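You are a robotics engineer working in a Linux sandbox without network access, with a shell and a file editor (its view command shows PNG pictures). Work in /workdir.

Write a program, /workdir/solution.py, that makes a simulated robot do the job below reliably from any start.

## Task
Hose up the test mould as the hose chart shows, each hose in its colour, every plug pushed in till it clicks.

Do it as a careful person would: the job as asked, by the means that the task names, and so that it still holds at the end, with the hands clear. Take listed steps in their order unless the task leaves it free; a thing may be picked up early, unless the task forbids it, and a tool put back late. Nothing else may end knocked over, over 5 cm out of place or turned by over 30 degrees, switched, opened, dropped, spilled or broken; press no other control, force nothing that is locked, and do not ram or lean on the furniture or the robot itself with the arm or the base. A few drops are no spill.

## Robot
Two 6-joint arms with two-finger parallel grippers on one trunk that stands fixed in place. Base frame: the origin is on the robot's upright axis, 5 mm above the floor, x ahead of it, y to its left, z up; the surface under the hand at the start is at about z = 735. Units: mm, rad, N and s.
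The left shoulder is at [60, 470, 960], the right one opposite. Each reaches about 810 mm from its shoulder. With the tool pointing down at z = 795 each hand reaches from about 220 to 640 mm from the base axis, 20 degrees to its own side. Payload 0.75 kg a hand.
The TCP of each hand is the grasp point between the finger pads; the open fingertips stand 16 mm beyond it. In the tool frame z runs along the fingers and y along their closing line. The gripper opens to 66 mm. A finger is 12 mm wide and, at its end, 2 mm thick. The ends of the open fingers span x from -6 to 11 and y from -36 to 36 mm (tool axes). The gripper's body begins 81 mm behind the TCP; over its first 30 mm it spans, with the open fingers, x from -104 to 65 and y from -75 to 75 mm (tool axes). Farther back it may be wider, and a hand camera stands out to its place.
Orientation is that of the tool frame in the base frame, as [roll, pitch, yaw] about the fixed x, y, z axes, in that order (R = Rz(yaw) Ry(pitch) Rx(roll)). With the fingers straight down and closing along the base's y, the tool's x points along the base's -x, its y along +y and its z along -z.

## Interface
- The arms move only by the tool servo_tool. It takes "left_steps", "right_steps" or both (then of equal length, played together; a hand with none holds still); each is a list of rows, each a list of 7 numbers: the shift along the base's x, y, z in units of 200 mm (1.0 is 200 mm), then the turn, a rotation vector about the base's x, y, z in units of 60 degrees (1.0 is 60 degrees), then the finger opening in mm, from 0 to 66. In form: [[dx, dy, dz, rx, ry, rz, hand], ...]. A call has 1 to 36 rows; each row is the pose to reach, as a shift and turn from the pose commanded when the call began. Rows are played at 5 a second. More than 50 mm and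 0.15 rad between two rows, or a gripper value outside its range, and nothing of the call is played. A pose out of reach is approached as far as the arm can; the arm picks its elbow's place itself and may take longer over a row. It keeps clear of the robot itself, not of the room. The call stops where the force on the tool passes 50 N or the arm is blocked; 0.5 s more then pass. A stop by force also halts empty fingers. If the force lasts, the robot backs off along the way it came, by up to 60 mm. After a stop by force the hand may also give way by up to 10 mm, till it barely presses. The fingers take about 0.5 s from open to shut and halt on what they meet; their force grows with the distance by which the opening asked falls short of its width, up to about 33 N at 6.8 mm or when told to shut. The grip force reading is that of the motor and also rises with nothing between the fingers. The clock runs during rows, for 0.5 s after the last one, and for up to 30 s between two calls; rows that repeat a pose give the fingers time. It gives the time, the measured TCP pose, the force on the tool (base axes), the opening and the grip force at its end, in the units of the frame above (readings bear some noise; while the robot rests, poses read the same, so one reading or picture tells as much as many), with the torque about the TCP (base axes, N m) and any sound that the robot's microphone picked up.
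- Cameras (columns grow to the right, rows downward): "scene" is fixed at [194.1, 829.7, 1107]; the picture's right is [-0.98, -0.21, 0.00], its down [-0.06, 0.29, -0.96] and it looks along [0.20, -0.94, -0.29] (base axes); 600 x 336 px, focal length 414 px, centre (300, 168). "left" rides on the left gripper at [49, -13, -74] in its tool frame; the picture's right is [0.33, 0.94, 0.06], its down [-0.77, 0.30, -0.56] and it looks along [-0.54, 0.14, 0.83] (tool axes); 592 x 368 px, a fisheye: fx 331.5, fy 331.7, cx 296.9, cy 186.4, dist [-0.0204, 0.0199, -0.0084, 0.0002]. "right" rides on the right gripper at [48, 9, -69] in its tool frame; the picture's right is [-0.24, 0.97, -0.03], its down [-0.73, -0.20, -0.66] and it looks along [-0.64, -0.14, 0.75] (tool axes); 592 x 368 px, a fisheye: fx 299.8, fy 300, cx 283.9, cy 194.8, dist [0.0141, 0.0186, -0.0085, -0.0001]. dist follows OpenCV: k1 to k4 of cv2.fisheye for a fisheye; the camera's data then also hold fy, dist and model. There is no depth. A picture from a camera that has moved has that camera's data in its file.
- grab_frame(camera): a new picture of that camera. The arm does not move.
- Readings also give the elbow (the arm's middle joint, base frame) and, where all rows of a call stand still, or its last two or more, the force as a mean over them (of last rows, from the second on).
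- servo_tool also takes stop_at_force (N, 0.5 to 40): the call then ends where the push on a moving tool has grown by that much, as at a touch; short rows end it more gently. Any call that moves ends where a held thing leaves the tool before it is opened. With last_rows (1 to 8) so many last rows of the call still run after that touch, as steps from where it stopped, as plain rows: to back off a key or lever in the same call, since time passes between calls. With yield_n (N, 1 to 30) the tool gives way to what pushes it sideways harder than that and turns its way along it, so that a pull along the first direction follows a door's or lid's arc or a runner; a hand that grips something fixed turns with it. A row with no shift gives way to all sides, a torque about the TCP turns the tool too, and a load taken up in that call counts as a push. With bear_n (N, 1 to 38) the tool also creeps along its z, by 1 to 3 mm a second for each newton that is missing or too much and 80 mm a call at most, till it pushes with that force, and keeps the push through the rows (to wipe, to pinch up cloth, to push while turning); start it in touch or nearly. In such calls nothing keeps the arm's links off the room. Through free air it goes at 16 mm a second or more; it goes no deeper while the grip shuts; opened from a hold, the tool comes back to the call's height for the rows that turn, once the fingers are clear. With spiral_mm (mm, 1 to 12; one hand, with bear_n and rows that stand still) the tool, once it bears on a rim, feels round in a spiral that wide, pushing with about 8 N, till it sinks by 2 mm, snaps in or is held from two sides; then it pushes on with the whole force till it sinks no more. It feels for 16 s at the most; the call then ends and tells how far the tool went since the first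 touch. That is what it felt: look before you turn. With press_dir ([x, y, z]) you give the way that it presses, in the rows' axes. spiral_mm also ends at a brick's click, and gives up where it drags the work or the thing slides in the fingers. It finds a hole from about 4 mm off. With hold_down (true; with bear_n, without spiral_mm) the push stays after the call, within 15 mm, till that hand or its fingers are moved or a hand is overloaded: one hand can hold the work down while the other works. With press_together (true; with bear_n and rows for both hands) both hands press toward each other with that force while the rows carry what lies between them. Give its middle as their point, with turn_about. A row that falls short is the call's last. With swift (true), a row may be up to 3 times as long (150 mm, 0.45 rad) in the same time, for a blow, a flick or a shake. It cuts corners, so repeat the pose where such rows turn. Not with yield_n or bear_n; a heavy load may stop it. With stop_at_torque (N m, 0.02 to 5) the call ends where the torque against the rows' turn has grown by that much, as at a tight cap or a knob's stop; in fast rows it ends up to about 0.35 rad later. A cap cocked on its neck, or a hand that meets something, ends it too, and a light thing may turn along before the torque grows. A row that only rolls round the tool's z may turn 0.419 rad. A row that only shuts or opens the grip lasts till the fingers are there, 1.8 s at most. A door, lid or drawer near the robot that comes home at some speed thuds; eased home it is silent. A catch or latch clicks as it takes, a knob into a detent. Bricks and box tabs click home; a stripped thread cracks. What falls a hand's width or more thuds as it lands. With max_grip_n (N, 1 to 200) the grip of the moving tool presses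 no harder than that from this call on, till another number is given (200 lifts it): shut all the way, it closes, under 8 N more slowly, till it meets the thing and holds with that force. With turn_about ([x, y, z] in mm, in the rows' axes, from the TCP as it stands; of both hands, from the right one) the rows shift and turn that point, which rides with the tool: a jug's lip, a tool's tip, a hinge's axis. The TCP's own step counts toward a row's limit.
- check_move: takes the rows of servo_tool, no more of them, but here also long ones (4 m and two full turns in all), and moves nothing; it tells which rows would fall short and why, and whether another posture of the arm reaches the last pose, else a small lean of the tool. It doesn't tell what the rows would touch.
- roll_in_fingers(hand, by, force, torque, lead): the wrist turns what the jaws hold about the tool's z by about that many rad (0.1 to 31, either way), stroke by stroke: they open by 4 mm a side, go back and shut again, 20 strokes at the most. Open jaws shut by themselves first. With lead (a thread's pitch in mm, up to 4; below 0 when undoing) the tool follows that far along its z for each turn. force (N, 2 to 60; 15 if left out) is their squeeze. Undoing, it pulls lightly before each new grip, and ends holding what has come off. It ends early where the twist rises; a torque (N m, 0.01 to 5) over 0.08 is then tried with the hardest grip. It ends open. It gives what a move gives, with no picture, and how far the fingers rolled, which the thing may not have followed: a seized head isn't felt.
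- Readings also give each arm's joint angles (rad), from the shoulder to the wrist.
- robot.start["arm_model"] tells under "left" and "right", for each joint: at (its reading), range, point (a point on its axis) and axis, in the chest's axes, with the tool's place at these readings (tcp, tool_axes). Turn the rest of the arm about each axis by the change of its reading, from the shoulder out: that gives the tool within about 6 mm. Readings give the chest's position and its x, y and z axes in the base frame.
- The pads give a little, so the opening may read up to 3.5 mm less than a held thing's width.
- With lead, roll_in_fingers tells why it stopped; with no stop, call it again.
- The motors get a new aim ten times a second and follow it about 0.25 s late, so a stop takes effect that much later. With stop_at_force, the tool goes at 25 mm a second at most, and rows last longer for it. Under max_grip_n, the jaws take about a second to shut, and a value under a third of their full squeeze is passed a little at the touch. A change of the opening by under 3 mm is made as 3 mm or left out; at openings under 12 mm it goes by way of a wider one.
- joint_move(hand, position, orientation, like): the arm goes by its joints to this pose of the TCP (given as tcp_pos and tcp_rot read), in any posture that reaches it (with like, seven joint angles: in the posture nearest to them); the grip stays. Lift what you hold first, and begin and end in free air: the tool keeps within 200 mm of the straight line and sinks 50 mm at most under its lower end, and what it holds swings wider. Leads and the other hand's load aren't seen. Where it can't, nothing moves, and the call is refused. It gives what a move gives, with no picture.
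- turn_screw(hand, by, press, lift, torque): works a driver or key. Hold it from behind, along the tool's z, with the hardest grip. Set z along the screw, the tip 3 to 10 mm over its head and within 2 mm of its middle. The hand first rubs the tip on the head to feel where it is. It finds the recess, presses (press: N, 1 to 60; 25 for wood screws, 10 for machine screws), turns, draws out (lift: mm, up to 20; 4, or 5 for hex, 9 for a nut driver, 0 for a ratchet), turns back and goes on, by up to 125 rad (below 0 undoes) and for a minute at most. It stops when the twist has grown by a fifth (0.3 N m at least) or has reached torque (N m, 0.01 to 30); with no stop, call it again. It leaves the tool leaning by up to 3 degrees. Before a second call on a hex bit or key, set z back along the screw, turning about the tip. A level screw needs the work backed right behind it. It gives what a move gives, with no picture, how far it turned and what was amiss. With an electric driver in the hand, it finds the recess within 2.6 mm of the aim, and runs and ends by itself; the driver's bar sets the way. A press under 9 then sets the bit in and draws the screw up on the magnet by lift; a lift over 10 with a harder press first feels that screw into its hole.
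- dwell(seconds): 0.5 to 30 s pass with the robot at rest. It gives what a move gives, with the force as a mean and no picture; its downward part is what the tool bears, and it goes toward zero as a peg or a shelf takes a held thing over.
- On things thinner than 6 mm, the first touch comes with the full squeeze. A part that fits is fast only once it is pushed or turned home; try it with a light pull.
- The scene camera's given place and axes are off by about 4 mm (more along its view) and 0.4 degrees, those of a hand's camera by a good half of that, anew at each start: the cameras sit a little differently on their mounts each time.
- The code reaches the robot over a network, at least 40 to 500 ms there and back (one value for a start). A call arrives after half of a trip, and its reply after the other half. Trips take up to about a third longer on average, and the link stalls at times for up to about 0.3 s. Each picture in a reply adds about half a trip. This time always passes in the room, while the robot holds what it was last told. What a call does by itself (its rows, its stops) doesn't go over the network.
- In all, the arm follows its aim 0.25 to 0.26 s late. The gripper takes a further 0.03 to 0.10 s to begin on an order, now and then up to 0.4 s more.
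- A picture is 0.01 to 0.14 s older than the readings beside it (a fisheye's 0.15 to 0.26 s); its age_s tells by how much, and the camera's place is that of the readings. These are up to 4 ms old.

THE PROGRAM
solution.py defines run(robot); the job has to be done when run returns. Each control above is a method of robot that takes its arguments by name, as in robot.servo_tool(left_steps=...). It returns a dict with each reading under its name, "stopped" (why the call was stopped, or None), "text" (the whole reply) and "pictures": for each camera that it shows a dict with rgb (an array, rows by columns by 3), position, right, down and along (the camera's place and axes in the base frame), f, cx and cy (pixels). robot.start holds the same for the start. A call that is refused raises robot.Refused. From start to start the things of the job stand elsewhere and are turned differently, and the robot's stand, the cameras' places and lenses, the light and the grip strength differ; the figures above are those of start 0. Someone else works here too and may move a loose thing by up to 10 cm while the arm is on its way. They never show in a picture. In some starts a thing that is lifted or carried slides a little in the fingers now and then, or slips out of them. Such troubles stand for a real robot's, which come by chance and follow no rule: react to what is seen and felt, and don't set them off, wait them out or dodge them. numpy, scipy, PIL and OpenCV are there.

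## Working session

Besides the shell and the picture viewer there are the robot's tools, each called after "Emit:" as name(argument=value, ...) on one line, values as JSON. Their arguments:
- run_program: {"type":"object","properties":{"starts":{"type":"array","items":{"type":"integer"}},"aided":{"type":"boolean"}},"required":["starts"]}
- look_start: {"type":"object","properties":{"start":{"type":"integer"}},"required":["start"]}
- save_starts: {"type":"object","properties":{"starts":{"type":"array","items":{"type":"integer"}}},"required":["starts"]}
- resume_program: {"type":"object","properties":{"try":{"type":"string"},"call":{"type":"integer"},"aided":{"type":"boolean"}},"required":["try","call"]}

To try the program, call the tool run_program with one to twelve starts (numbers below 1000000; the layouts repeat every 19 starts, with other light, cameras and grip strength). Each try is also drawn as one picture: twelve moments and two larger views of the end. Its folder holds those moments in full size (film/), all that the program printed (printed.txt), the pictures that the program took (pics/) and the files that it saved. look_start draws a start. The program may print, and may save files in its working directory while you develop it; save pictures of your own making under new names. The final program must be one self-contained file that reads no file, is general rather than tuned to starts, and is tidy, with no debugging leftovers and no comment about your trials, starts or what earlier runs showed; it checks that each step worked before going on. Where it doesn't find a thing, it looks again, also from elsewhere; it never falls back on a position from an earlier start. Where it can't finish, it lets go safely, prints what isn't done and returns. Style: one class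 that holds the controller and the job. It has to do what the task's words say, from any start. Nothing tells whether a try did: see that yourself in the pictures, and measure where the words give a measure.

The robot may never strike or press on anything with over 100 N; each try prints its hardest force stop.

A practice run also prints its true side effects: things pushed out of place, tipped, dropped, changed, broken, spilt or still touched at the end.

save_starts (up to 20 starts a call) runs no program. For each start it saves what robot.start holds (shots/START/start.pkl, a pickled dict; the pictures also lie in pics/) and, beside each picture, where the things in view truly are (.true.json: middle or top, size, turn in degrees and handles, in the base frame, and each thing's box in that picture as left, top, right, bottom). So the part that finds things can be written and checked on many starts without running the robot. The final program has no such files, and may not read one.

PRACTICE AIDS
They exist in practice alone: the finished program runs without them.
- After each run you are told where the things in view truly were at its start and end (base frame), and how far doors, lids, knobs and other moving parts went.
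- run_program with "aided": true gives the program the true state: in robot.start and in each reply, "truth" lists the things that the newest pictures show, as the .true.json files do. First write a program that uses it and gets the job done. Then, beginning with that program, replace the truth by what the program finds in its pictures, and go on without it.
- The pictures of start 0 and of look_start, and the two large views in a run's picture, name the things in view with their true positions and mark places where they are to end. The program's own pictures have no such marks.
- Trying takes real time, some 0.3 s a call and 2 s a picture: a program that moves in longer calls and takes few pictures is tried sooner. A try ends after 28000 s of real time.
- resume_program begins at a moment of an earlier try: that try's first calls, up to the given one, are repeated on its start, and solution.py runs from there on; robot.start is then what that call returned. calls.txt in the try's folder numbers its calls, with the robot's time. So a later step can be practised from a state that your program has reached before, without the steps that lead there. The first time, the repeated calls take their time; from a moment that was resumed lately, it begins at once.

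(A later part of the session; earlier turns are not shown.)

Emit:
run_program(starts=[0,1,9,14,4,5], aided=true)

```text
start 0: the program ran to its end; ended at 122 s after 143 calls; force stops 0; side effects: none; picture: runs/003_start0/film.png
truly, at the start (base frame, mm): blue water hose middle [262.0, 270.0, 740.0]; blue hose plug middle [372.0, 334.0, 744.0], turned -83.0 degrees; blue hose plug middle [383.0, 230.0, 744.0], turned -85.0 degrees; blue water hose middle [348.0, 134.0, 740.0]; blue hose plug middle [459.0, 213.0, 744.0], turned -69.0 degrees; blue hose plug middle [465.0, 67.0, 744.0], turned -104.0 degrees; yellow water hose middle [323.0, -63.0, 740.0]; yellow hose plug middle [430.0, 15.0, 744.0], turned -75.0 degrees; yellow hose plug middle [447.0, -120.0, 744.0], turned -88.0 degrees; red water hose middle [253.0, -252.0, 740.0]; red hose plug middle [299.0, -137.0, 744.0], turned -45.0 degrees; red hose plug middle [360.0, -189.0, 744.0], turned -36.0 degrees; red water hose middle [367.0, -412.0, 740.0]; red hose plug middle [458.0, -320.0, 744.0], turned -73.0 degrees; red hose plug middle [496.0, -429.0, 744.0], turned -70.0 degrees
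truly, at the end (base frame, mm): blue water hose middle [262.0, 270.0, 740.0]; blue hose plug middle [372.0, 334.0, 744.0], turned -83.0 degrees; blue hose plug middle [383.0, 230.0, 744.0], turned -85.0 degrees; blue water hose middle [348.0, 134.0, 740.0]; blue hose plug middle [459.0, 213.0, 744.0], turned -69.0 degrees; blue hose plug middle [465.0, 67.0, 744.0], turned -104.0 degrees; yellow water hose middle [323.0, -63.0, 740.0]; yellow hose plug middle [430.0, 15.0, 744.0], turned -75.0 degrees; yellow hose plug middle [447.0, -120.0, 744.0], turned -88.0 degrees; red water hose middle [253.0, -252.0, 740.0]; red hose plug middle [299.0, -137.0, 744.0], turned -45.0 degrees; red hose plug middle [360.0, -189.0, 744.0], turned -36.0 degrees; red water hose middle [367.0, -412.0, 740.0]; red hose plug middle [458.0, -320.0, 744.0], turned -73.0 degrees; red hose plug middle [496.0, -429.0, 744.0], turned -70.0 degrees
 1.3 24.1] F [0.1, -2.3, -2.2] w 66.0 None []
grab right 0.9
fine right t 101.0 real 0.6 cmd [ 448.3 -168.1  795. ] err [-27.3 -81.2  36.1] [ 0.2  1.1 23.7] F [0.0, -2.4, -1.4] w 66.0 None []
grab right 1.0
fine right t 102.2 real 0.6 cmd [ 448.3 -165.1  795. ] err [-26.6 -80.8  37.9] [ 0.2  0.9 23.5] F [-2.2, -2.5, 0.0] w 66.0 None []
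grab right 1.0
fine right t 103.4 real 0.6 cmd [ 448.3 -162.1  795. ] err [-26.5 -81.   39.2] [ 0.3  0.7 23.6] F [-2.9, -3.4, 0.8] w 66.0 None []
grab right 1.1
fine right t 104.6 real 0.6 cmd [ 448.3 -159.1  795. ] err [-26.  -81.   40.5] [ 0.4  0.5 23.6] F [-4.0, -4.6, 2.7] w 66.0 None []
grab right 1.3
fine right t 105.9 real 0.6 cmd [ 448.3 -165.1  795. ] err [-24.9 -74.6  41.3] [ 0.4  0.2 23.9] F [0.7, 1.4, 0.2] w 66.0 None []
grab right 1.1
fine right t 107.2 real 0.7 cmd [ 448.3 -171.1  795. ] err [-25.3 -74.3  39. ] [ 0.2  0.4 24. ] F [2.7, 2.8, -1.8] w 66.0 None []
grab right 1.2
fine right t 108.4 real 0.6 cmd [ 448.3 -171.1  799. ] err [-26.5 -74.7  36.1] [ 0.3  0.8 23.9] F [3.1, 2.2, -2.8] w 66.0 None []
grab right 1.0
fine right t 109.6 real 0.6 cmd [ 448.3 -171.1  803. ] err [-27.  -75.4  35.2] [ 0.3  0.9 24. ] F [2.4, 1.0, -3.9] w 66.0 None []
grab right 0.9
fine right t 110.8 real 0.6 cmd [ 448.3 -171.1  807. ] err [-28.4 -75.8  33.7] [ 0.2  1.2 24.1] F [2.2, 1.8, -3.4] w 66.0 None []
grab right 1.1
fine right t 112.1 real 0.7 cmd [ 448.3 -171.1  811. ] err [-29.2 -76.6  33.1] [ 0.1  1.4 24. ] F [-0.4, -0.9, -3.8] w 66.0 None []
grab right 1.1
fine right t 113.3 real 0.7 cmd [ 448.3 -171.1  803. ] err [-26.2 -75.   41.8] [ 0.3  0.3 24.1] F [-1.5, 0.3, 3.1] w 66.0 None []
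grab right 1.1
fine right t 114.7 real 0.7 cmd [ 448.3 -171.1  795. ] err [-24.9 -74.4  43.6] [ 0.5  0.1 24.1] F [-0.2, 0.6, 1.9] w 66.0 None []
grab right 1.0
fine right t 115.9 real 0.6 cmd [ 458.3 -171.1  795. ] err [-29.  -76.1  39.8] [ 0.4  0.2 23.8] F [-4.4, -2.6, 1.5] w 66.0 None []
grab right 1.2
fine right t 117.1 real 0.6 cmd [ 448.3 -171.1  795. ] err [-23.  -79.3  36.7] [ 0.3  0.7 23.5] F [5.7, 2.6, -2.6] w 66.0 None []
grab right 1.3
fine right t 118.3 real 0.7 cmd [ 438.3 -171.1  795. ] err [-21.5 -79.8  37.5] [ 0.3  0.8 23.6] F [5.3, 2.0, -3.6] w 66.0 None []
grab right 1.2
 right t 119.4 real 0.6 cmd [ 330. -250.  950.] err [  85.1   -0.7 -115.5] [  9.  -33.5  27.4] F [5.5, 1.5, -4.0] w 66.0 None []
 right t 121.5 real 1.2 cmd [ 280. -400. 1000.] err [  85.5    5.2 -111.6] [  9.9 -34.   27.1] F [4.5, 1.3, -1.1] w 66.0 None []

start 1: the program ran to its end; ended at 171 s after 139 calls; force stops 0; side effects: none; picture: runs/003_start1/film.png
truly, at the start (base frame, mm): blue water hose middle [406.0, 184.0, 754.0]; blue hose plug middle [493.0, 271.0, 757.0], turned -65.0 degrees; blue hose plug middle [524.0, 206.0, 757.0], turned -56.0 degrees; blue water hose middle [414.0, 69.0, 754.0]; blue hose plug middle [511.0, 149.0, 757.0], turned -72.0 degrees; blue hose plug middle [535.0, 73.0, 757.0], turned -66.0 degrees; yellow water hose middle [401.0, -45.0, 754.0]; yellow hose plug middle [513.0, 15.0, 757.0], turned -85.0 degrees; yellow hose plug middle [521.0, -85.0, 757.0], turned -85.0 degrees; red water hose middle [331.0, -144.0, 756.0]; red hose plug middle [436.0, -75.0, 758.0], turned -69.0 degrees; red hose plug middle [452.0, -153.0, 757.0], turned -72.0 degrees; red water hose middle [335.0, -297.0, 754.0]; red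 hose plug middle [435.0, -233.0, 757.0], turned -79.0 degrees; red hose plug middle [454.0, -287.0, 757.0], turned -64.0 degrees
truly, at the end (base frame, mm): blue water hose middle [406.0, 184.0, 754.0]; blue hose plug middle [493.0, 271.0, 757.0], turned -65.0 degrees; blue hose plug middle [524.0, 206.0, 757.0], turned -56.0 degrees; blue water hose middle [414.0, 69.0, 754.0]; blue hose plug middle [511.0, 149.0, 757.0], turned -72.0 degrees; blue hose plug middle [535.0, 73.0, 757.0], turned -66.0 degrees; yellow water hose middle [401.0, -45.0, 754.0]; yellow hose plug middle [513.0, 15.0, 757.0], turned -85.0 degrees; yellow hose plug middle [521.0, -85.0, 757.0], turned -85.0 degrees; red water hose middle [331.0, -144.0, 756.0]; red hose plug middle [436.0, -75.0, 758.0], turned -69.0 degrees; red hose plug middle [452.0, -153.0, 757.0], turned -72.0 degrees; red water hose middle [335.0, -297.0, 754.0]; red hose plug middle [435.0, -233.0, 757.0], turned -79.0 degrees; red hose plug middle [454.0, -287.0, 757.0], turned -64.0 degrees
3.2] w 65.9 None []
grab right 1.4
lo right t 136.2 real 1.5 cmd [492.4 -40.8 808. ] err [-3.5 -6.5 -1.4] [-0.2  0.5  0.6] F [-5.7, -8.0, 2.3] w 65.9 None []
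grab right 1.2
fine right t 138.2 real 0.9 cmd [492.4 -37.8 808. ] err [-2.6 -7.2 -1.8] [-0.2  0.4  0.4] F [-5.4, -8.8, 2.1] w 65.9 None []
grab right 1.0
fine right t 140.2 real 0.9 cmd [492.4 -34.8 808. ] err [-2.1 -7.1 -2. ] [0.  0.4 0.1] F [-7.0, -8.5, 2.0] w 65.9 None []
grab right 1.4
fine right t 142.2 real 1.0 cmd [492.4 -31.8 808. ] err [-1.8 -7.1 -1.5] [0.1 0.4 0.1] F [-5.9, -9.0, 2.2] w 65.9 None []
grab right 1.3
fine right t 144.2 real 0.9 cmd [492.4 -28.8 808. ] err [-1.9 -7.1 -2. ] [0.1 0.4 0.1] F [-6.7, -9.3, 1.6] w 65.9 None []
grab right 1.1
fine right t 146.1 real 0.8 cmd [492.4 -34.8 808. ] err [-3.6 -2.6 -6.4] [-0.3  0.6  0.6] F [3.4, 6.7, -1.0] w 65.9 None []
grab right 1.1
fine right t 148.1 real 0.9 cmd [492.4 -40.8 808. ] err [ -6.2  -2.9 -13.8] [-0.9  1.   0.7] F [5.7, 8.9, -4.0] w 65.9 None []
grab right 1.3
fine right t 150.2 real 0.9 cmd [492.4 -40.8 812. ] err [ -5.5  -2.8 -13.5] [-0.6  0.9  0.5] F [6.2, 9.2, -4.9] w 65.9 None []
grab right 1.4
fine right t 152.0 real 0.7 cmd [492.4 -40.8 816. ] err [ -5.2  -3.5 -14.2] [-0.6  1.   0.5] F [4.6, 7.8, -4.4] w 65.9 None []
grab right 1.2
fine right t 154.0 real 0.8 cmd [492.4 -40.8 820. ] err [ -5.7  -4.1 -16.5] [-0.8  1.   0.5] F [4.6, 5.9, -3.4] w 65.9 None []
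grab right 1.2
fine right t 155.9 real 0.8 cmd [492.4 -40.8 824. ] err [ -6.   -5.  -18.2] [-1.   1.3  0.5] F [1.6, 2.7, -4.7] w 65.9 None []
grab right 1.4
fine right t 157.8 real 0.8 cmd [492.4 -40.8 816. ] err [-4.6 -3.2 -9.2] [-0.6  0.9  0.8] F [5.2, 7.1, -2.2] w 65.9 None []
grab right 1.1
fine right t 159.9 real 0.9 cmd [492.4 -40.8 808. ] err [-3.3 -1.5 -0.6] [0.1 0.3 0.7] F [3.5, 3.5, 0.3] w 65.9 None []
grab right 1.1
fine right t 161.9 real 0.8 cmd [502.4 -40.8 808. ] err [-5.7 -4.8 -2.1] [0.1 0.5 0.4] F [-7.9, -8.6, 1.7] w 65.9 None []
grab right 1.0
fine right t 163.7 real 0.7 cmd [492.4 -40.8 808. ] err [-1.2 -5.8 -7.7] [-0.3  0.7  0.4] F [5.7, 6.2, -1.7] w 65.9 None []
grab right 1.0
fine right t 165.6 real 0.8 cmd [482.4 -40.8 808. ] err [ -1.7  -7.  -12.8] [-0.9  1.   0.5] F [6.4, 9.0, -3.4] w 65.9 None []
grab right 1.4
 right t 169.1 real 1.8 cmd [ 330. -250.  950.] err [0.2 0.5 3.5] [ 0.5  0.1 -0. ] F [5.7, 5.7, 0.6] w 65.9 None []
 right t 171.2 real 1.2 cmd [ 280. -400. 1000.] err [ 0.9  1.6 10. ] [ 1.  -0.  -0.1] F [5.5, 2.4, 1.6] w 65.9 None []

start 9: the program ran to its end; ended at 164 s after 143 calls; force stops 0; side effects: none; picture: runs/003_start9/film.png
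truly, at the start (base frame, mm): blue water hose middle [313.0, 287.0, 751.0]; blue hose plug middle [427.0, 255.0, 755.0], turned -125.0 degrees; blue hose plug middle [405.0, 223.0, 755.0], turned -103.0 degrees; blue water hose middle [401.0, 237.0, 756.0]; blue hose plug middle [516.0, 260.0, 755.0], turned -97.0 degrees; blue hose plug middle [503.0, 161.0, 755.0], turned -96.0 degrees; yellow water hose middle [351.0, 14.0, 751.0]; yellow hose plug middle [458.0, 90.0, 755.0], turned -72.0 degrees; yellow hose plug middle [471.0, -28.0, 755.0], turned -86.0 degrees; red water hose middle [281.0, -246.0, 751.0]; red hose plug middle [325.0, -111.0, 755.0], turned -43.0 degrees; red hose plug middle [424.0, -259.0, 755.0], turned -71.0 degrees; red water hose middle [356.0, -391.0, 751.0]; red hose plug middle [490.0, -344.0, 755.0], turned -95.0 degrees; red hose plug middle [435.0, -506.0, 755.0], turned -120.0 degrees
truly, at the end (base frame, mm): blue water hose middle [313.0, 287.0, 751.0]; blue hose plug middle [427.0, 255.0, 755.0], turned -125.0 degrees; blue hose plug middle [405.0, 223.0, 755.0], turned -103.0 degrees; blue water hose middle [401.0, 237.0, 756.0]; blue hose plug middle [516.0, 260.0, 755.0], turned -97.0 degrees; blue hose plug middle [503.0, 161.0, 755.0], turned -96.0 degrees; yellow water hose middle [351.0, 14.0, 751.0]; yellow hose plug middle [458.0, 90.0, 755.0], turned -72.0 degrees; yellow hose plug middle [471.0, -28.0, 755.0], turned -86.0 degrees; red water hose middle [281.0, -246.0, 751.0]; red hose plug middle [325.0, -111.0, 755.0], turned -43.0 degrees; red hose plug middle [424.0, -259.0, 755.0], turned -71.0 degrees; red water hose middle [356.0, -391.0, 751.0]; red hose plug middle [490.0, -344.0, 755.0], turned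 -95.0 degrees; red hose plug middle [435.0, -506.0, 755.0], turned -120.0 degrees
eal 1.3 cmd [ 417.7 -115.1  807. ] err [-1.3 -6.6  1.4] [-0.3 -0.4  0.8] F [-3.4, -5.6, 1.4] w 66.1 None []
grab right 1.2
fine right t 133.4 real 0.8 cmd [ 417.7 -112.1  807. ] err [-0.9 -6.6  0.7] [-0.2 -0.4  0.7] F [-3.0, -5.5, 1.5] w 66.1 None []
grab right 1.3
fine right t 135.1 real 0.8 cmd [ 417.7 -109.1  807. ] err [-1.3 -7.4  0.6] [-0.1 -0.4  0.5] F [-3.3, -5.6, 1.2] w 66.1 None []
grab right 1.1
fine right t 136.9 real 0.8 cmd [ 417.7 -106.1  807. ] err [-1.1 -7.3  0.8] [-0.  -0.4  0.2] F [-3.6, -6.0, 2.1] w 66.1 None []
grab right 1.2
fine right t 138.7 real 0.8 cmd [ 417.7 -103.1  807. ] err [-0.9 -7.2  0.7] [-0.  -0.4  0.2] F [-3.2, -4.9, 1.9] w 66.1 None []
grab right 1.2
fine right t 140.5 real 0.8 cmd [ 417.7 -109.1  807. ] err [-3.  -4.1 -2.8] [-0.5 -0.2  0.5] F [0.5, 0.6, -0.8] w 66.1 None []
grab right 1.1
fine right t 142.2 real 0.8 cmd [ 417.7 -115.1  807. ] err [-4.7 -2.5 -7.2] [-1.   0.1  0.9] F [3.3, 5.4, -3.1] w 66.1 None []
grab right 1.2
fine right t 143.9 real 0.7 cmd [ 417.7 -115.1  811. ] err [-5.  -3.3 -9.3] [-1.1  0.1  0.8] F [2.9, 3.9, -4.1] w 66.1 None []
grab right 1.2
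fine right t 145.8 real 0.8 cmd [ 417.7 -115.1  815. ] err [-5.5 -3.7 -9.3] [-1.2  0.1  0.8] F [1.6, 4.7, -5.1] w 66.1 None []
grab right 1.0
fine right t 147.7 real 0.7 cmd [ 417.7 -115.1  819. ] err [ -5.3  -3.8 -10. ] [-1.2  0.1  0.7] F [1.4, 2.9, -4.2] w 66.1 None []
grab right 1.0
fine right t 149.5 real 0.8 cmd [ 417.7 -115.1  823. ] err [ -5.9  -4.4 -11.5] [-1.4  0.3  0.7] F [1.1, 1.0, -3.9] w 66.1 None []
grab right 1.0
fine right t 151.2 real 0.7 cmd [ 417.7 -115.1  815. ] err [-4.4 -3.  -3.4] [-0.9 -0.1  0.9] F [0.5, 2.0, -0.7] w 66.1 None []
grab right 0.9
fine right t 153.0 real 0.7 cmd [ 417.7 -115.1  807. ] err [-3.4 -1.2  3.9] [-0.1 -0.5  0.8] F [-0.7, -0.4, 2.3] w 66.1 None []
grab right 1.0
fine right t 154.8 real 0.8 cmd [ 427.7 -115.1  807. ] err [-4.7 -3.   1.9] [-0.4 -0.5  0.6] F [-2.5, -3.9, 2.0] w 66.1 None []
grab right 1.1
fine right t 156.6 real 0.8 cmd [ 417.7 -115.1  807. ] err [-0.5 -3.1 -1.7] [-0.4 -0.1  0.4] F [3.0, 3.0, -0.3] w 66.1 None []
grab right 1.1
fine right t 158.4 real 0.8 cmd [ 407.7 -115.1  807. ] err [-0.9 -4.7 -7.7] [-1.1  0.1  0.5] F [3.4, 6.5, -3.9] w 66.1 None []
grab right 1.1
 right t 161.4 real 1.4 cmd [ 330. -250.  950.] err [ 0.4  0.9 -0.1] [-0.2 -0.2 -0.1] F [3.4, 3.5, 0.6] w 66.1 None []
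 right t 163.4 real 1.1 cmd [ 280. -400. 1000.] err [1.2 1.  5.7] [ 0.6 -0.2  0. ] F [4.5, 1.8, 0.9] w 66.1 None []

start 14: the program ran to its end; ended at 114 s after 143 calls; force stops 0; side effects: none; picture: runs/003_start14/film.png
truly, at the start (base frame, mm): blue water hose middle [279.0, 483.0, 754.0]; blue hose plug middle [398.0, 502.0, 758.0], turned -105.0 degrees; blue hose plug middle [386.0, 409.0, 758.0], turned -115.0 degrees; blue water hose middle [274.0, 232.0, 754.0]; blue hose plug middle [382.0, 276.0, 758.0], turned -90.0 degrees; blue hose plug middle [392.0, 233.0, 758.0], turned -68.0 degrees; yellow water hose middle [293.0, 71.0, 754.0]; yellow hose plug middle [408.0, 136.0, 758.0], turned -83.0 degrees; yellow hose plug middle [409.0, 9.0, 758.0], turned -96.0 degrees; red water hose middle [298.0, -163.0, 754.0]; red hose plug middle [400.0, -97.0, 758.0], turned -80.0 degrees; red hose plug middle [418.0, -161.0, 758.0], turned -66.0 degrees; red water hose middle [269.0, -274.0, 754.0]; red hose plug middle [384.0, -249.0, 758.0], turned -99.0 degrees; red hose plug middle [384.0, -294.0, 758.0], turned -78.0 degrees; hose chart middle [719.0, 68.0, 884.0], turned -93.0 degrees
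truly, at the end (base frame, mm): blue water hose middle [279.0, 483.0, 754.0]; blue hose plug middle [398.0, 502.0, 758.0], turned -105.0 degrees; blue hose plug middle [386.0, 409.0, 758.0], turned -115.0 degrees; blue water hose middle [274.0, 232.0, 754.0]; blue hose plug middle [382.0, 276.0, 758.0], turned -90.0 degrees; blue hose plug middle [392.0, 233.0, 758.0], turned -68.0 degrees; yellow water hose middle [293.0, 71.0, 754.0]; yellow hose plug middle [408.0, 136.0, 758.0], turned -83.0 degrees; yellow hose plug middle [409.0, 9.0, 758.0], turned -96.0 degrees; red water hose middle [298.0, -163.0, 754.0]; red hose plug middle [400.0, -97.0, 758.0], turned -80.0 degrees; red hose plug middle [418.0, -161.0, 758.0], turned -66.0 degrees; red water hose middle [269.0, -274.0, 754.0]; red hose plug middle [384.0, -249.0, 758.0], turned -99.0 degrees; red hose plug middle [384.0, -294.0, 758.0], turned -78.0 degrees
.4, 6.2, -3.1] w 66.0 None []
grab right 1.0
lo right t 93.0 real 1.2 cmd [351.5 -30.9 810. ] err [-0.5 -8.5  4.9] [-0.1 -0.4  0.7] F [-1.8, -7.9, 2.1] w 66.0 None []
grab right 0.9
fine right t 94.3 real 0.7 cmd [351.5 -27.9 810. ] err [ 0.2 -8.3  4.2] [ 0.  -0.5  0.4] F [-3.0, -7.4, 1.3] w 66.0 None []
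grab right 1.2
fine right t 95.4 real 0.7 cmd [351.5 -24.9 810. ] err [ 0.7 -8.3  4.3] [ 0.3 -0.6  0.2] F [-2.1, -7.6, 1.4] w 66.0 None []
grab right 1.0
fine right t 96.5 real 0.6 cmd [351.5 -21.9 810. ] err [ 0.8 -8.3  3.4] [ 0.3 -0.5  0. ] F [-2.4, -7.0, 2.0] w 66.0 None []
grab right 1.1
fine right t 97.6 real 0.7 cmd [351.5 -18.9 810. ] err [ 1.  -7.8  4. ] [ 0.3 -0.6  0.2] F [-2.0, -6.6, 1.9] w 66.0 None []
grab right 1.1
fine right t 98.7 real 0.6 cmd [351.5 -24.9 810. ] err [-0.6 -4.8 -0.4] [-0.2 -0.2  0.5] F [2.0, 4.5, -1.0] w 66.0 None []
grab right 1.2
fine right t 99.8 real 0.6 cmd [351.5 -30.9 810. ] err [-3.4 -5.2 -6.1] [-0.8  0.1  0.7] F [2.6, 8.4, -3.5] w 66.0 None []
grab right 1.1
fine right t 101.0 real 0.6 cmd [351.5 -30.9 814. ] err [-2.9 -5.  -6.2] [-0.5 -0.2  0.7] F [3.0, 7.3, -3.9] w 66.0 None []
grab right 1.2
fine right t 102.1 real 0.5 cmd [351.5 -30.9 818. ] err [-2.8 -5.4 -7. ] [-0.6 -0.2  0.5] F [1.3, 4.6, -3.7] w 66.0 None []
grab right 1.1
fine right t 103.2 real 0.5 cmd [351.5 -30.9 822. ] err [-3.1 -5.8 -7.4] [-0.7 -0.1  0.5] F [2.2, 3.4, -3.0] w 66.0 None []
grab right 0.9
fine right t 104.3 real 0.6 cmd [351.5 -30.9 826. ] err [-3.2 -6.1 -7.3] [-0.7 -0.   0.5] F [1.7, 4.0, -4.3] w 66.0 None []
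grab right 1.0
fine right t 105.4 real 0.6 cmd [351.5 -30.9 818. ] err [-2.8 -3.7  0.8] [-0.2 -0.3  0.8] F [1.2, 3.5, -0.4] w 66.0 None []
grab right 1.1
fine right t 106.5 real 0.7 cmd [351.5 -30.9 810. ] err [-2.2 -2.1  8. ] [ 0.5 -0.5  0.6] F [0.1, 0.9, 3.0] w 66.0 None []
grab right 0.9
fine right t 107.6 real 0.6 cmd [361.5 -30.9 810. ] err [-5.2 -4.7  4.6] [ 0.2 -0.4  0.6] F [-3.5, -6.9, 2.1] w 66.0 None []
grab right 1.1
fine right t 108.7 real 0.6 cmd [351.5 -30.9 810. ] err [ 0.3 -4.2  3.1] [ 0.3 -0.3  0.3] F [2.1, 3.4, 0.1] w 66.0 None []
grab right 0.7
fine right t 109.8 real 0.6 cmd [341.5 -30.9 810. ] err [-0.2 -5.6 -2. ] [-0.2 -0.2  0.4] F [2.7, 5.5, -1.8] w 66.0 None []
grab right 0.9
 right t 112.3 real 1.4 cmd [ 330. -250.  950.] err [-1.2 -0.5  3.1] [ 0.2 -0.1 -0.3] F [3.9, 3.9, -0.8] w 66.0 None []
 right t 114.1 real 1.0 cmd [ 280. -400. 1000.] err [2.2 2.1 9.3] [ 0.9 -0.4 -0.3] F [4.3, 1.9, 2.0] w 66.0 None []

start 4: the program ran to its end; ended at 171 s after 145 calls; force stops 0; side effects: none; picture: runs/003_start4/film.png
truly, at the start (base frame, mm): blue water hose middle [351.0, 413.0, 739.0]; blue hose plug middle [476.0, 400.0, 743.0], turned -121.0 degrees; blue hose plug middle [425.0, 301.0, 743.0], turned -129.0 degrees; blue water hose middle [368.0, 97.0, 739.0]; blue hose plug middle [465.0, 190.0, 743.0], turned -68.0 degrees; blue hose plug middle [491.0, 85.0, 743.0], turned -68.0 degrees; yellow water hose middle [378.0, 43.0, 745.0]; yellow hose plug middle [461.0, -42.0, 744.0], turned -159.0 degrees; yellow hose plug middle [413.0, -74.0, 743.0], turned -143.0 degrees; red water hose middle [341.0, -157.0, 739.0]; red hose plug middle [458.0, -106.0, 743.0], turned -90.0 degrees; red hose plug middle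 [459.0, -206.0, 743.0], turned -90.0 degrees; red water hose middle [343.0, -308.0, 739.0]; red hose plug middle [465.0, -246.0, 743.0], turned -90.0 degrees; red hose plug middle [450.0, -396.0, 743.0], turned -104.0 degrees
truly, at the end (base frame, mm): blue water hose middle [351.0, 413.0, 739.0]; blue hose plug middle [476.0, 400.0, 743.0], turned -121.0 degrees; blue hose plug middle [425.0, 301.0, 743.0], turned -129.0 degrees; blue water hose middle [368.0, 97.0, 739.0]; blue hose plug middle [465.0, 190.0, 743.0], turned -68.0 degrees; blue hose plug middle [491.0, 85.0, 743.0], turned -68.0 degrees; yellow water hose middle [378.0, 43.0, 745.0]; yellow hose plug middle [461.0, -42.0, 744.0], turned -159.0 degrees; yellow hose plug middle [413.0, -74.0, 743.0], turned -143.0 degrees; red water hose middle [341.0, -157.0, 739.0]; red hose plug middle [458.0, -106.0, 743.0], turned -90.0 degrees; red hose plug middle [459.0, -206.0, 743.0], turned -90.0 degrees; red water hose middle [343.0, -308.0, 739.0]; red hose plug middle [465.0, -246.0, 743.0], turned -90.0 degrees; red hose plug middle [450.0, -396.0, 743.0], turned -104.0 degrees
 -146.  794.] err [-34.5 -75.6  37.4] [ 0.4  0.7 33.7] F [2.9, 1.2, -0.9] w 66.0 None []
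grab right 1.2
fine right t 139.7 real 0.9 cmd [ 428. -143.  794.] err [-34.3 -79.   37.4] [ 0.5  0.7 33.4] F [-0.6, -2.6, -0.1] w 66.0 None []
grab right 1.0
fine right t 141.6 real 0.9 cmd [ 428. -140.  794.] err [-34.1 -79.1  38.6] [ 0.3  0.6 33. ] F [-1.6, -4.0, 1.3] w 66.0 None []
grab right 1.1
fine right t 143.6 real 0.9 cmd [ 428. -137.  794.] err [-33.9 -79.2  40. ] [ 0.3  0.5 33.1] F [-2.3, -4.5, 0.9] w 66.0 None []
grab right 1.3
fine right t 145.4 real 0.8 cmd [ 428. -134.  794.] err [-33.1 -79.3  41.1] [ 0.3  0.3 33.1] F [-3.8, -5.1, 3.4] w 66.0 None []
grab right 1.3
fine right t 147.3 real 0.8 cmd [ 428. -140.  794.] err [-31.8 -73.3  41.7] [ 0.6  0.1 33.2] F [1.1, 2.9, -1.2] w 66.0 None []
grab right 1.1
fine right t 149.2 real 0.8 cmd [ 428. -146.  794.] err [-32.9 -73.9  38.2] [ 0.4  0.5 33.2] F [3.6, 3.8, -3.5] w 66.0 None []
grab right 1.0
fine right t 151.1 real 0.8 cmd [ 428. -146.  798.] err [-32.7 -73.8  37.4] [ 0.5  0.4 33.2] F [4.5, 4.0, -2.5] w 66.0 None []
grab right 1.0
fine right t 153.0 real 0.8 cmd [ 428. -146.  802.] err [-34.1 -74.7  36. ] [ 0.2  0.7 33.3] F [3.0, 2.6, -3.5] w 66.0 None []
grab right 1.0
fine right t 155.2 real 0.9 cmd [ 428. -146.  806.] err [-35.7 -75.6  34.3] [ 0.3  1.2 33.2] F [1.2, 0.6, -4.2] w 66.0 None []
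grab right 1.2
fine right t 157.1 real 0.8 cmd [ 428. -146.  810.] err [-36.9 -76.1  33.7] [ 0.2  1.3 33.3] F [0.7, 0.1, -3.5] w 66.0 None []
grab right 1.3
fine right t 159.1 real 0.8 cmd [ 428. -146.  802.] err [-33.6 -74.2  43.3] [ 0.5  0.1 33.4] F [-0.9, -1.1, 2.3] w 66.0 None []
grab right 1.0
fine right t 160.9 real 0.7 cmd [ 428. -146.  794.] err [-32.9 -73.1  44.7] [ 0.6  0.2 33.7] F [-1.2, -0.5, 1.7] w 66.0 None []
grab right 1.2
fine right t 162.8 real 0.8 cmd [ 438. -146.  794.] err [-36.5 -75.6  41.5] [ 0.5  0.2 33.2] F [-4.5, -2.9, 1.0] w 66.0 None []
grab right 0.9
fine right t 164.7 real 0.9 cmd [ 428. -146.  794.] err [-30.1 -76.2  39. ] [ 0.4  0.7 33.1] F [4.6, 3.0, -2.2] w 66.0 None []
grab right 1.0
fine right t 166.6 real 0.8 cmd [ 418. -146.  794.] err [-30.2 -76.6  38.5] [ 0.4  0.9 32.8] F [4.9, 4.0, -2.1] w 66.0 None []
grab right 1.1
 right t 168.3 real 0.8 cmd [ 330. -250.  950.] err [  55.7   26.  -116.7] [ 10.5 -33.1  31.3] F [4.6, 3.7, -4.4] w 66.0 None []
 right t 170.8 real 1.6 cmd [ 280. -400. 1000.] err [  56.3   31.4 -110. ] [ 11.3 -33.4  31.6] F [4.7, 1.4, -0.1] w 66.0 None []

start 5: the program ran to its end; ended at 111 s after 143 calls; force stops 0; side effects: none; picture: runs/003_start5/film.png
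truly, at the start (base frame, mm): blue water hose middle [415.0, 283.0, 743.0]; blue hose plug middle [505.0, 391.0, 746.0], turned -60.0 degrees; blue hose plug middle [541.0, 251.0, 746.0], turned -77.0 degrees; blue water hose middle [375.0, 37.0, 742.0]; blue hose plug middle [478.0, 107.0, 746.0], turned -77.0 degrees; blue hose plug middle [500.0, 10.0, 746.0], turned -77.0 degrees; yellow water hose middle [322.0, -122.0, 743.0]; yellow hose plug middle [390.0, -22.0, 746.0], turned -64.0 degrees; yellow hose plug middle [449.0, -99.0, 746.0], turned -57.0 degrees; red water hose middle [296.0, -245.0, 743.0]; red hose plug middle [407.0, -181.0, 746.0], turned -81.0 degrees; red hose plug middle [411.0, -261.0, 746.0], turned -69.0 degrees; red water hose middle [287.0, -380.0, 743.0]; red hose plug middle [403.0, -320.0, 746.0], turned -88.0 degrees; red hose plug middle [399.0, -423.0, 746.0], turned -78.0 degrees
truly, at the end (base frame, mm): blue water hose middle [415.0, 283.0, 743.0]; blue hose plug middle [505.0, 391.0, 746.0], turned -60.0 degrees; blue hose plug middle [541.0, 251.0, 746.0], turned -77.0 degrees; blue water hose middle [375.0, 37.0, 742.0]; blue hose plug middle [478.0, 107.0, 746.0], turned -77.0 degrees; blue hose plug middle [500.0, 10.0, 746.0], turned -77.0 degrees; yellow water hose middle [322.0, -122.0, 743.0]; yellow hose plug middle [390.0, -22.0, 746.0], turned -64.0 degrees; yellow hose plug middle [449.0, -99.0, 746.0], turned -57.0 degrees; red water hose middle [296.0, -245.0, 743.0]; red hose plug middle [407.0, -181.0, 746.0], turned -81.0 degrees; red hose plug middle [411.0, -261.0, 746.0], turned -69.0 degrees; red water hose middle [287.0, -380.0, 743.0]; red hose plug middle [403.0, -320.0, 746.0], turned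 -88.0 degrees; red hose plug middle [399.0, -423.0, 746.0], turned -78.0 degrees
] [ 0.7  0.1 31.3] F [-0.1, 0.0, -1.5] w 66.0 None []
grab right 0.8
fine right t 92.3 real 0.6 cmd [ 448.5 -190.   798. ] err [-38.8 -77.   36.9] [ 0.8  0.4 30.8] F [-1.5, -1.9, 0.3] w 66.0 None []
grab right 0.9
fine right t 93.4 real 0.6 cmd [ 448.5 -187.   798. ] err [-38.5 -76.4  38.3] [ 0.6  0.2 31.1] F [-1.6, -3.9, 1.4] w 66.0 None []
grab right 0.8
fine right t 94.4 real 0.6 cmd [ 448.5 -184.   798. ] err [-37.9 -76.9  39.5] [ 0.5  0.  31.1] F [-2.7, -3.4, 2.5] w 66.0 None []
grab right 0.8
fine right t 95.5 real 0.6 cmd [ 448.5 -181.   798. ] err [-37.9 -76.9  40. ] [ 0.5 -0.1 31. ] F [-2.9, -3.8, 2.4] w 66.0 None []
grab right 1.1
fine right t 96.5 real 0.6 cmd [ 448.5 -187.   798. ] err [-37.3 -70.6  40.5] [ 0.5 -0.4 31.7] F [0.0, 1.9, 0.4] w 66.0 None []
grab right 1.0
fine right t 97.6 real 0.6 cmd [ 448.5 -193.   798. ] err [-37.2 -69.6  38.7] [ 0.7 -0.2 31.5] F [3.8, 3.6, -1.6] w 66.0 None []
grab right 1.1
fine right t 98.7 real 0.6 cmd [ 448.5 -193.   802. ] err [-37.6 -69.8  36.3] [ 0.7 -0.2 31.5] F [5.0, 3.7, -2.5] w 66.0 None []
grab right 1.2
fine right t 99.7 real 0.6 cmd [ 448.5 -193.   806. ] err [-38.  -71.7  35.1] [ 0.3  0.  31.6] F [2.8, 1.1, -3.0] w 66.0 None []
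grab right 1.2
fine right t 100.8 real 0.6 cmd [ 448.5 -193.   810. ] err [-39.1 -72.3  34.5] [ 0.2  0.2 31.5] F [3.7, 1.3, -3.1] w 66.0 None []
grab right 1.2
fine right t 101.9 real 0.5 cmd [ 448.5 -193.   814. ] err [-41.4 -73.2  33.1] [ 0.4  0.8 31.3] F [0.7, -0.2, -3.5] w 66.0 None []
grab right 1.0
fine right t 102.9 real 0.5 cmd [ 448.5 -193.   806. ] err [-38.6 -71.1  42.2] [ 0.6 -0.2 31.7] F [-2.7, -0.5, 2.7] w 66.0 None []
grab right 1.0
fine right t 104.0 real 0.6 cmd [ 448.5 -193.   798. ] err [-37.5 -70.4  42.8] [ 0.8 -0.  32. ] F [-2.0, 0.6, 2.4] w 66.0 None []
grab right 0.9
fine right t 105.1 real 0.6 cmd [ 458.5 -193.   798. ] err [-40.8 -71.7  40.3] [ 0.8 -0.  31.7] F [-3.8, -2.2, 1.9] w 66.0 None []
grab right 0.9
fine right t 106.1 real 0.6 cmd [ 448.5 -193.   798. ] err [-35.1 -74.4  37.1] [ 0.7  0.7 31.5] F [6.0, 1.6, -3.2] w 66.0 None []
grab right 1.1
fine right t 107.2 real 0.6 cmd [ 438.5 -193.   798. ] err [-34.9 -75.5  37.8] [ 0.9  1.  31.3] F [5.8, 1.3, -2.7] w 66.0 None []
grab right 0.8
 right t 108.3 real 0.6 cmd [ 330. -250.  950.] err [  72.6  -18.6 -112.6] [  9.2 -33.5  26.2] F [5.3, 2.6, -3.8] w 66.0 None []
 right t 110.5 real 1.3 cmd [ 280. -400. 1000.] err [  72.9  -12.3 -107.9] [  9.8 -34.   26.1] F [4.8, 1.6, -1.0] w 66.0 None []
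```

```bash
cd /workdir
python3 -c "
import pickle
for s in (0,4,5,1,9,14):
  L=pickle.load(open(f'runs/003_start{s}/log.pkl','rb'))
  for t,d in L:
    if 'cmd' in d:
        ex=[l for l in d['text'].split('\n') if not l.startswith(('left_','right_','time','chest')) and 'allow a turn' not in l]
        if ex or d['stopped']: h=d['cmd'][0]; print(s,h,d['cmd'][1].round(),d[h+'_tcp_pos'],d['stopped'],ex,d[h+'_wrist_force'],d[h+'_joint angles'])
"
```

```text
0 right [ 425. -248.  835.] [421.3, -247.1, 832.1] None ["right hand out of reach, approached as far as the arm can: row 9 (row 9: the arm can't take that pose from this posture; short by 0.0 mm and 0.157 rad)"] [4.4, 2.2, -4.3] [0.562, 0.246, 0.0, 2.253, -0.468, 0.04, 0.497]
0 right [ 448. -171.  795.] [419.2, -249.6, 829.9] None ["right hand out of reach, approached as far as the arm can: row 1 (row 1: the arm can't take that pose from this posture; short by 13.0 mm and 0.105 rad)"] [0.1, -2.3, -2.2] [0.562, 0.246, 0.0, 2.253, -0.429, 0.058, 0.478]
0 right [ 330. -250.  950.] [415.1, -250.7, 834.5] None ["right hand out of reach, approached as far as the arm can: row 1 (row 1: the arm can't take that pose from this posture; short by 27.0 mm and 0.087 rad)"] [5.5, 1.5, -4.0] [0.571, 0.223, 0.0, 2.274, -0.67, 0.058, 0.735]
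4 left [428. 104. 794.] [395.3, 181.4, 829.8] None ["left hand out of reach, approached as far as the arm can: row 1 (row 1: the arm can't take that pose from this posture; short by 12.0 mm and 0.087 rad)"] [0.9, -0.1, -2.8] [0.71, 0.293, 0.0, 2.178, 0.021, 0.075, 0.007]
4 right [ 398. -221.  834.] [393.0, -221.1, 831.2] None ["right hand out of reach, approached as far as the arm can: row 10 (row 10: the arm can't take that pose from this posture; short by 0.0 mm and 0.122 rad)"] [3.9, 4.0, -3.6] [0.656, 0.23, 0.0, 2.283, -0.812, 0.042, 0.859]
4 right [ 428. -146.  794.] [393.5, -221.6, 831.4] None ["right hand out of reach, approached as far as the arm can: row 1 (row 1: the arm can't take that pose from this posture; short by 13.0 mm and 0.105 rad)"] [2.9, 1.2, -0.9] [0.654, 0.23, 0.0, 2.281, -0.792, 0.042, 0.852]
4 right [ 330. -250.  950.] [385.7, -224.0, 833.3] None ["right hand out of reach, approached as far as the arm can: row 1 (row 1: the arm can't take that pose from this posture; short by 27.0 mm and 0.087 rad)"] [4.6, 3.7, -4.4] [0.668, 0.208, 0.0, 2.307, -0.967, 0.054, 1.056]
5 right [ 413. -266.  838.] [409.9, -265.0, 836.0] None ["right hand out of reach, approached as far as the arm can: row 10 (row 10: the arm can't take that pose from this posture; short by 0.0 mm and 0.14 rad)"] [3.3, 2.3, -2.6] [0.541, 0.192, 0.0, 2.327, -1.183, 0.023, 1.227]
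5 right [ 449. -193.  798.] [410.0, -266.4, 835.4] None ["right hand out of reach, approached as far as the arm can: row 1 (row 1: the arm can't take that pose from this posture; short by 13.0 mm and 0.105 rad)"] [-0.1, 0.0, -1.5] [0.539, 0.194, 0.0, 2.327, -1.124, 0.028, 1.183]
5 right [ 330. -250.  950.] [402.6, -268.6, 837.4] None ["right hand out of reach, approached as far as the arm can: row 1 (row 1: the arm can't take that pose from this posture; short by 26.0 mm and 0.087 rad)"] [5.3, 2.6, -3.8] [0.543, 0.169, 0.0, 2.347, -0.735, 0.035, 0.799]
1 left [484. 209. 808.] [455.8, 267.1, 836.0] None ["left hand out of reach, approached as far as the arm can: row 2 (row 2: the arm can't take that pose from this posture; short by 5.0 mm and 0.035 rad)"] [-4.0, 3.3, 1.6] [0.464, 0.281, 0.0, 2.169, 0.241, 0.094, -0.237]
14 left [373. 218. 810.] [353.0, 277.9, 840.7] None ["left hand out of reach, approached as far as the arm can: row 2 (row 2: the arm can't take that pose from this posture; short by 6.0 mm and 0.052 rad)"] [-3.9, 3.5, 1.0] [0.562, 0.047, 0.0, 2.513, -1.089, -0.035, 1.063]
14 left [373. 218. 826.] [352.3, 278.0, 846.7] None ["left hand out of reach, approached as far as the arm can: row 1 (row 1: the arm can't take that pose from this posture; short by 5.0 mm and 0.0 rad)"] [2.9, 0.4, -2.4] [0.574, 0.023, 0.0, 2.519, -1.004, -0.014, 0.988]
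14 left [373. 218. 818.] [352.2, 277.6, 846.8] None ["left hand out of reach, approached as far as the arm can: row 1 (row 1: the arm can't take that pose from this posture; short by 5.0 mm and 0.0 rad)"] [-1.8, 0.6, 0.6] [0.574, 0.023, 0.0, 2.519, -1.014, -0.016, 0.997]
14 left [330. 250. 950.] [345.1, 279.2, 840.0] None ["left hand out of reach, approached as far as the arm can: row 1 (row 1: the arm can't take that pose from this posture; short by 28.0 mm and 0.122 rad)"] [3.8, -0.3, -2.3] [0.579, 0.031, 0.0, 2.541, -0.497, -0.035, 0.487]
```

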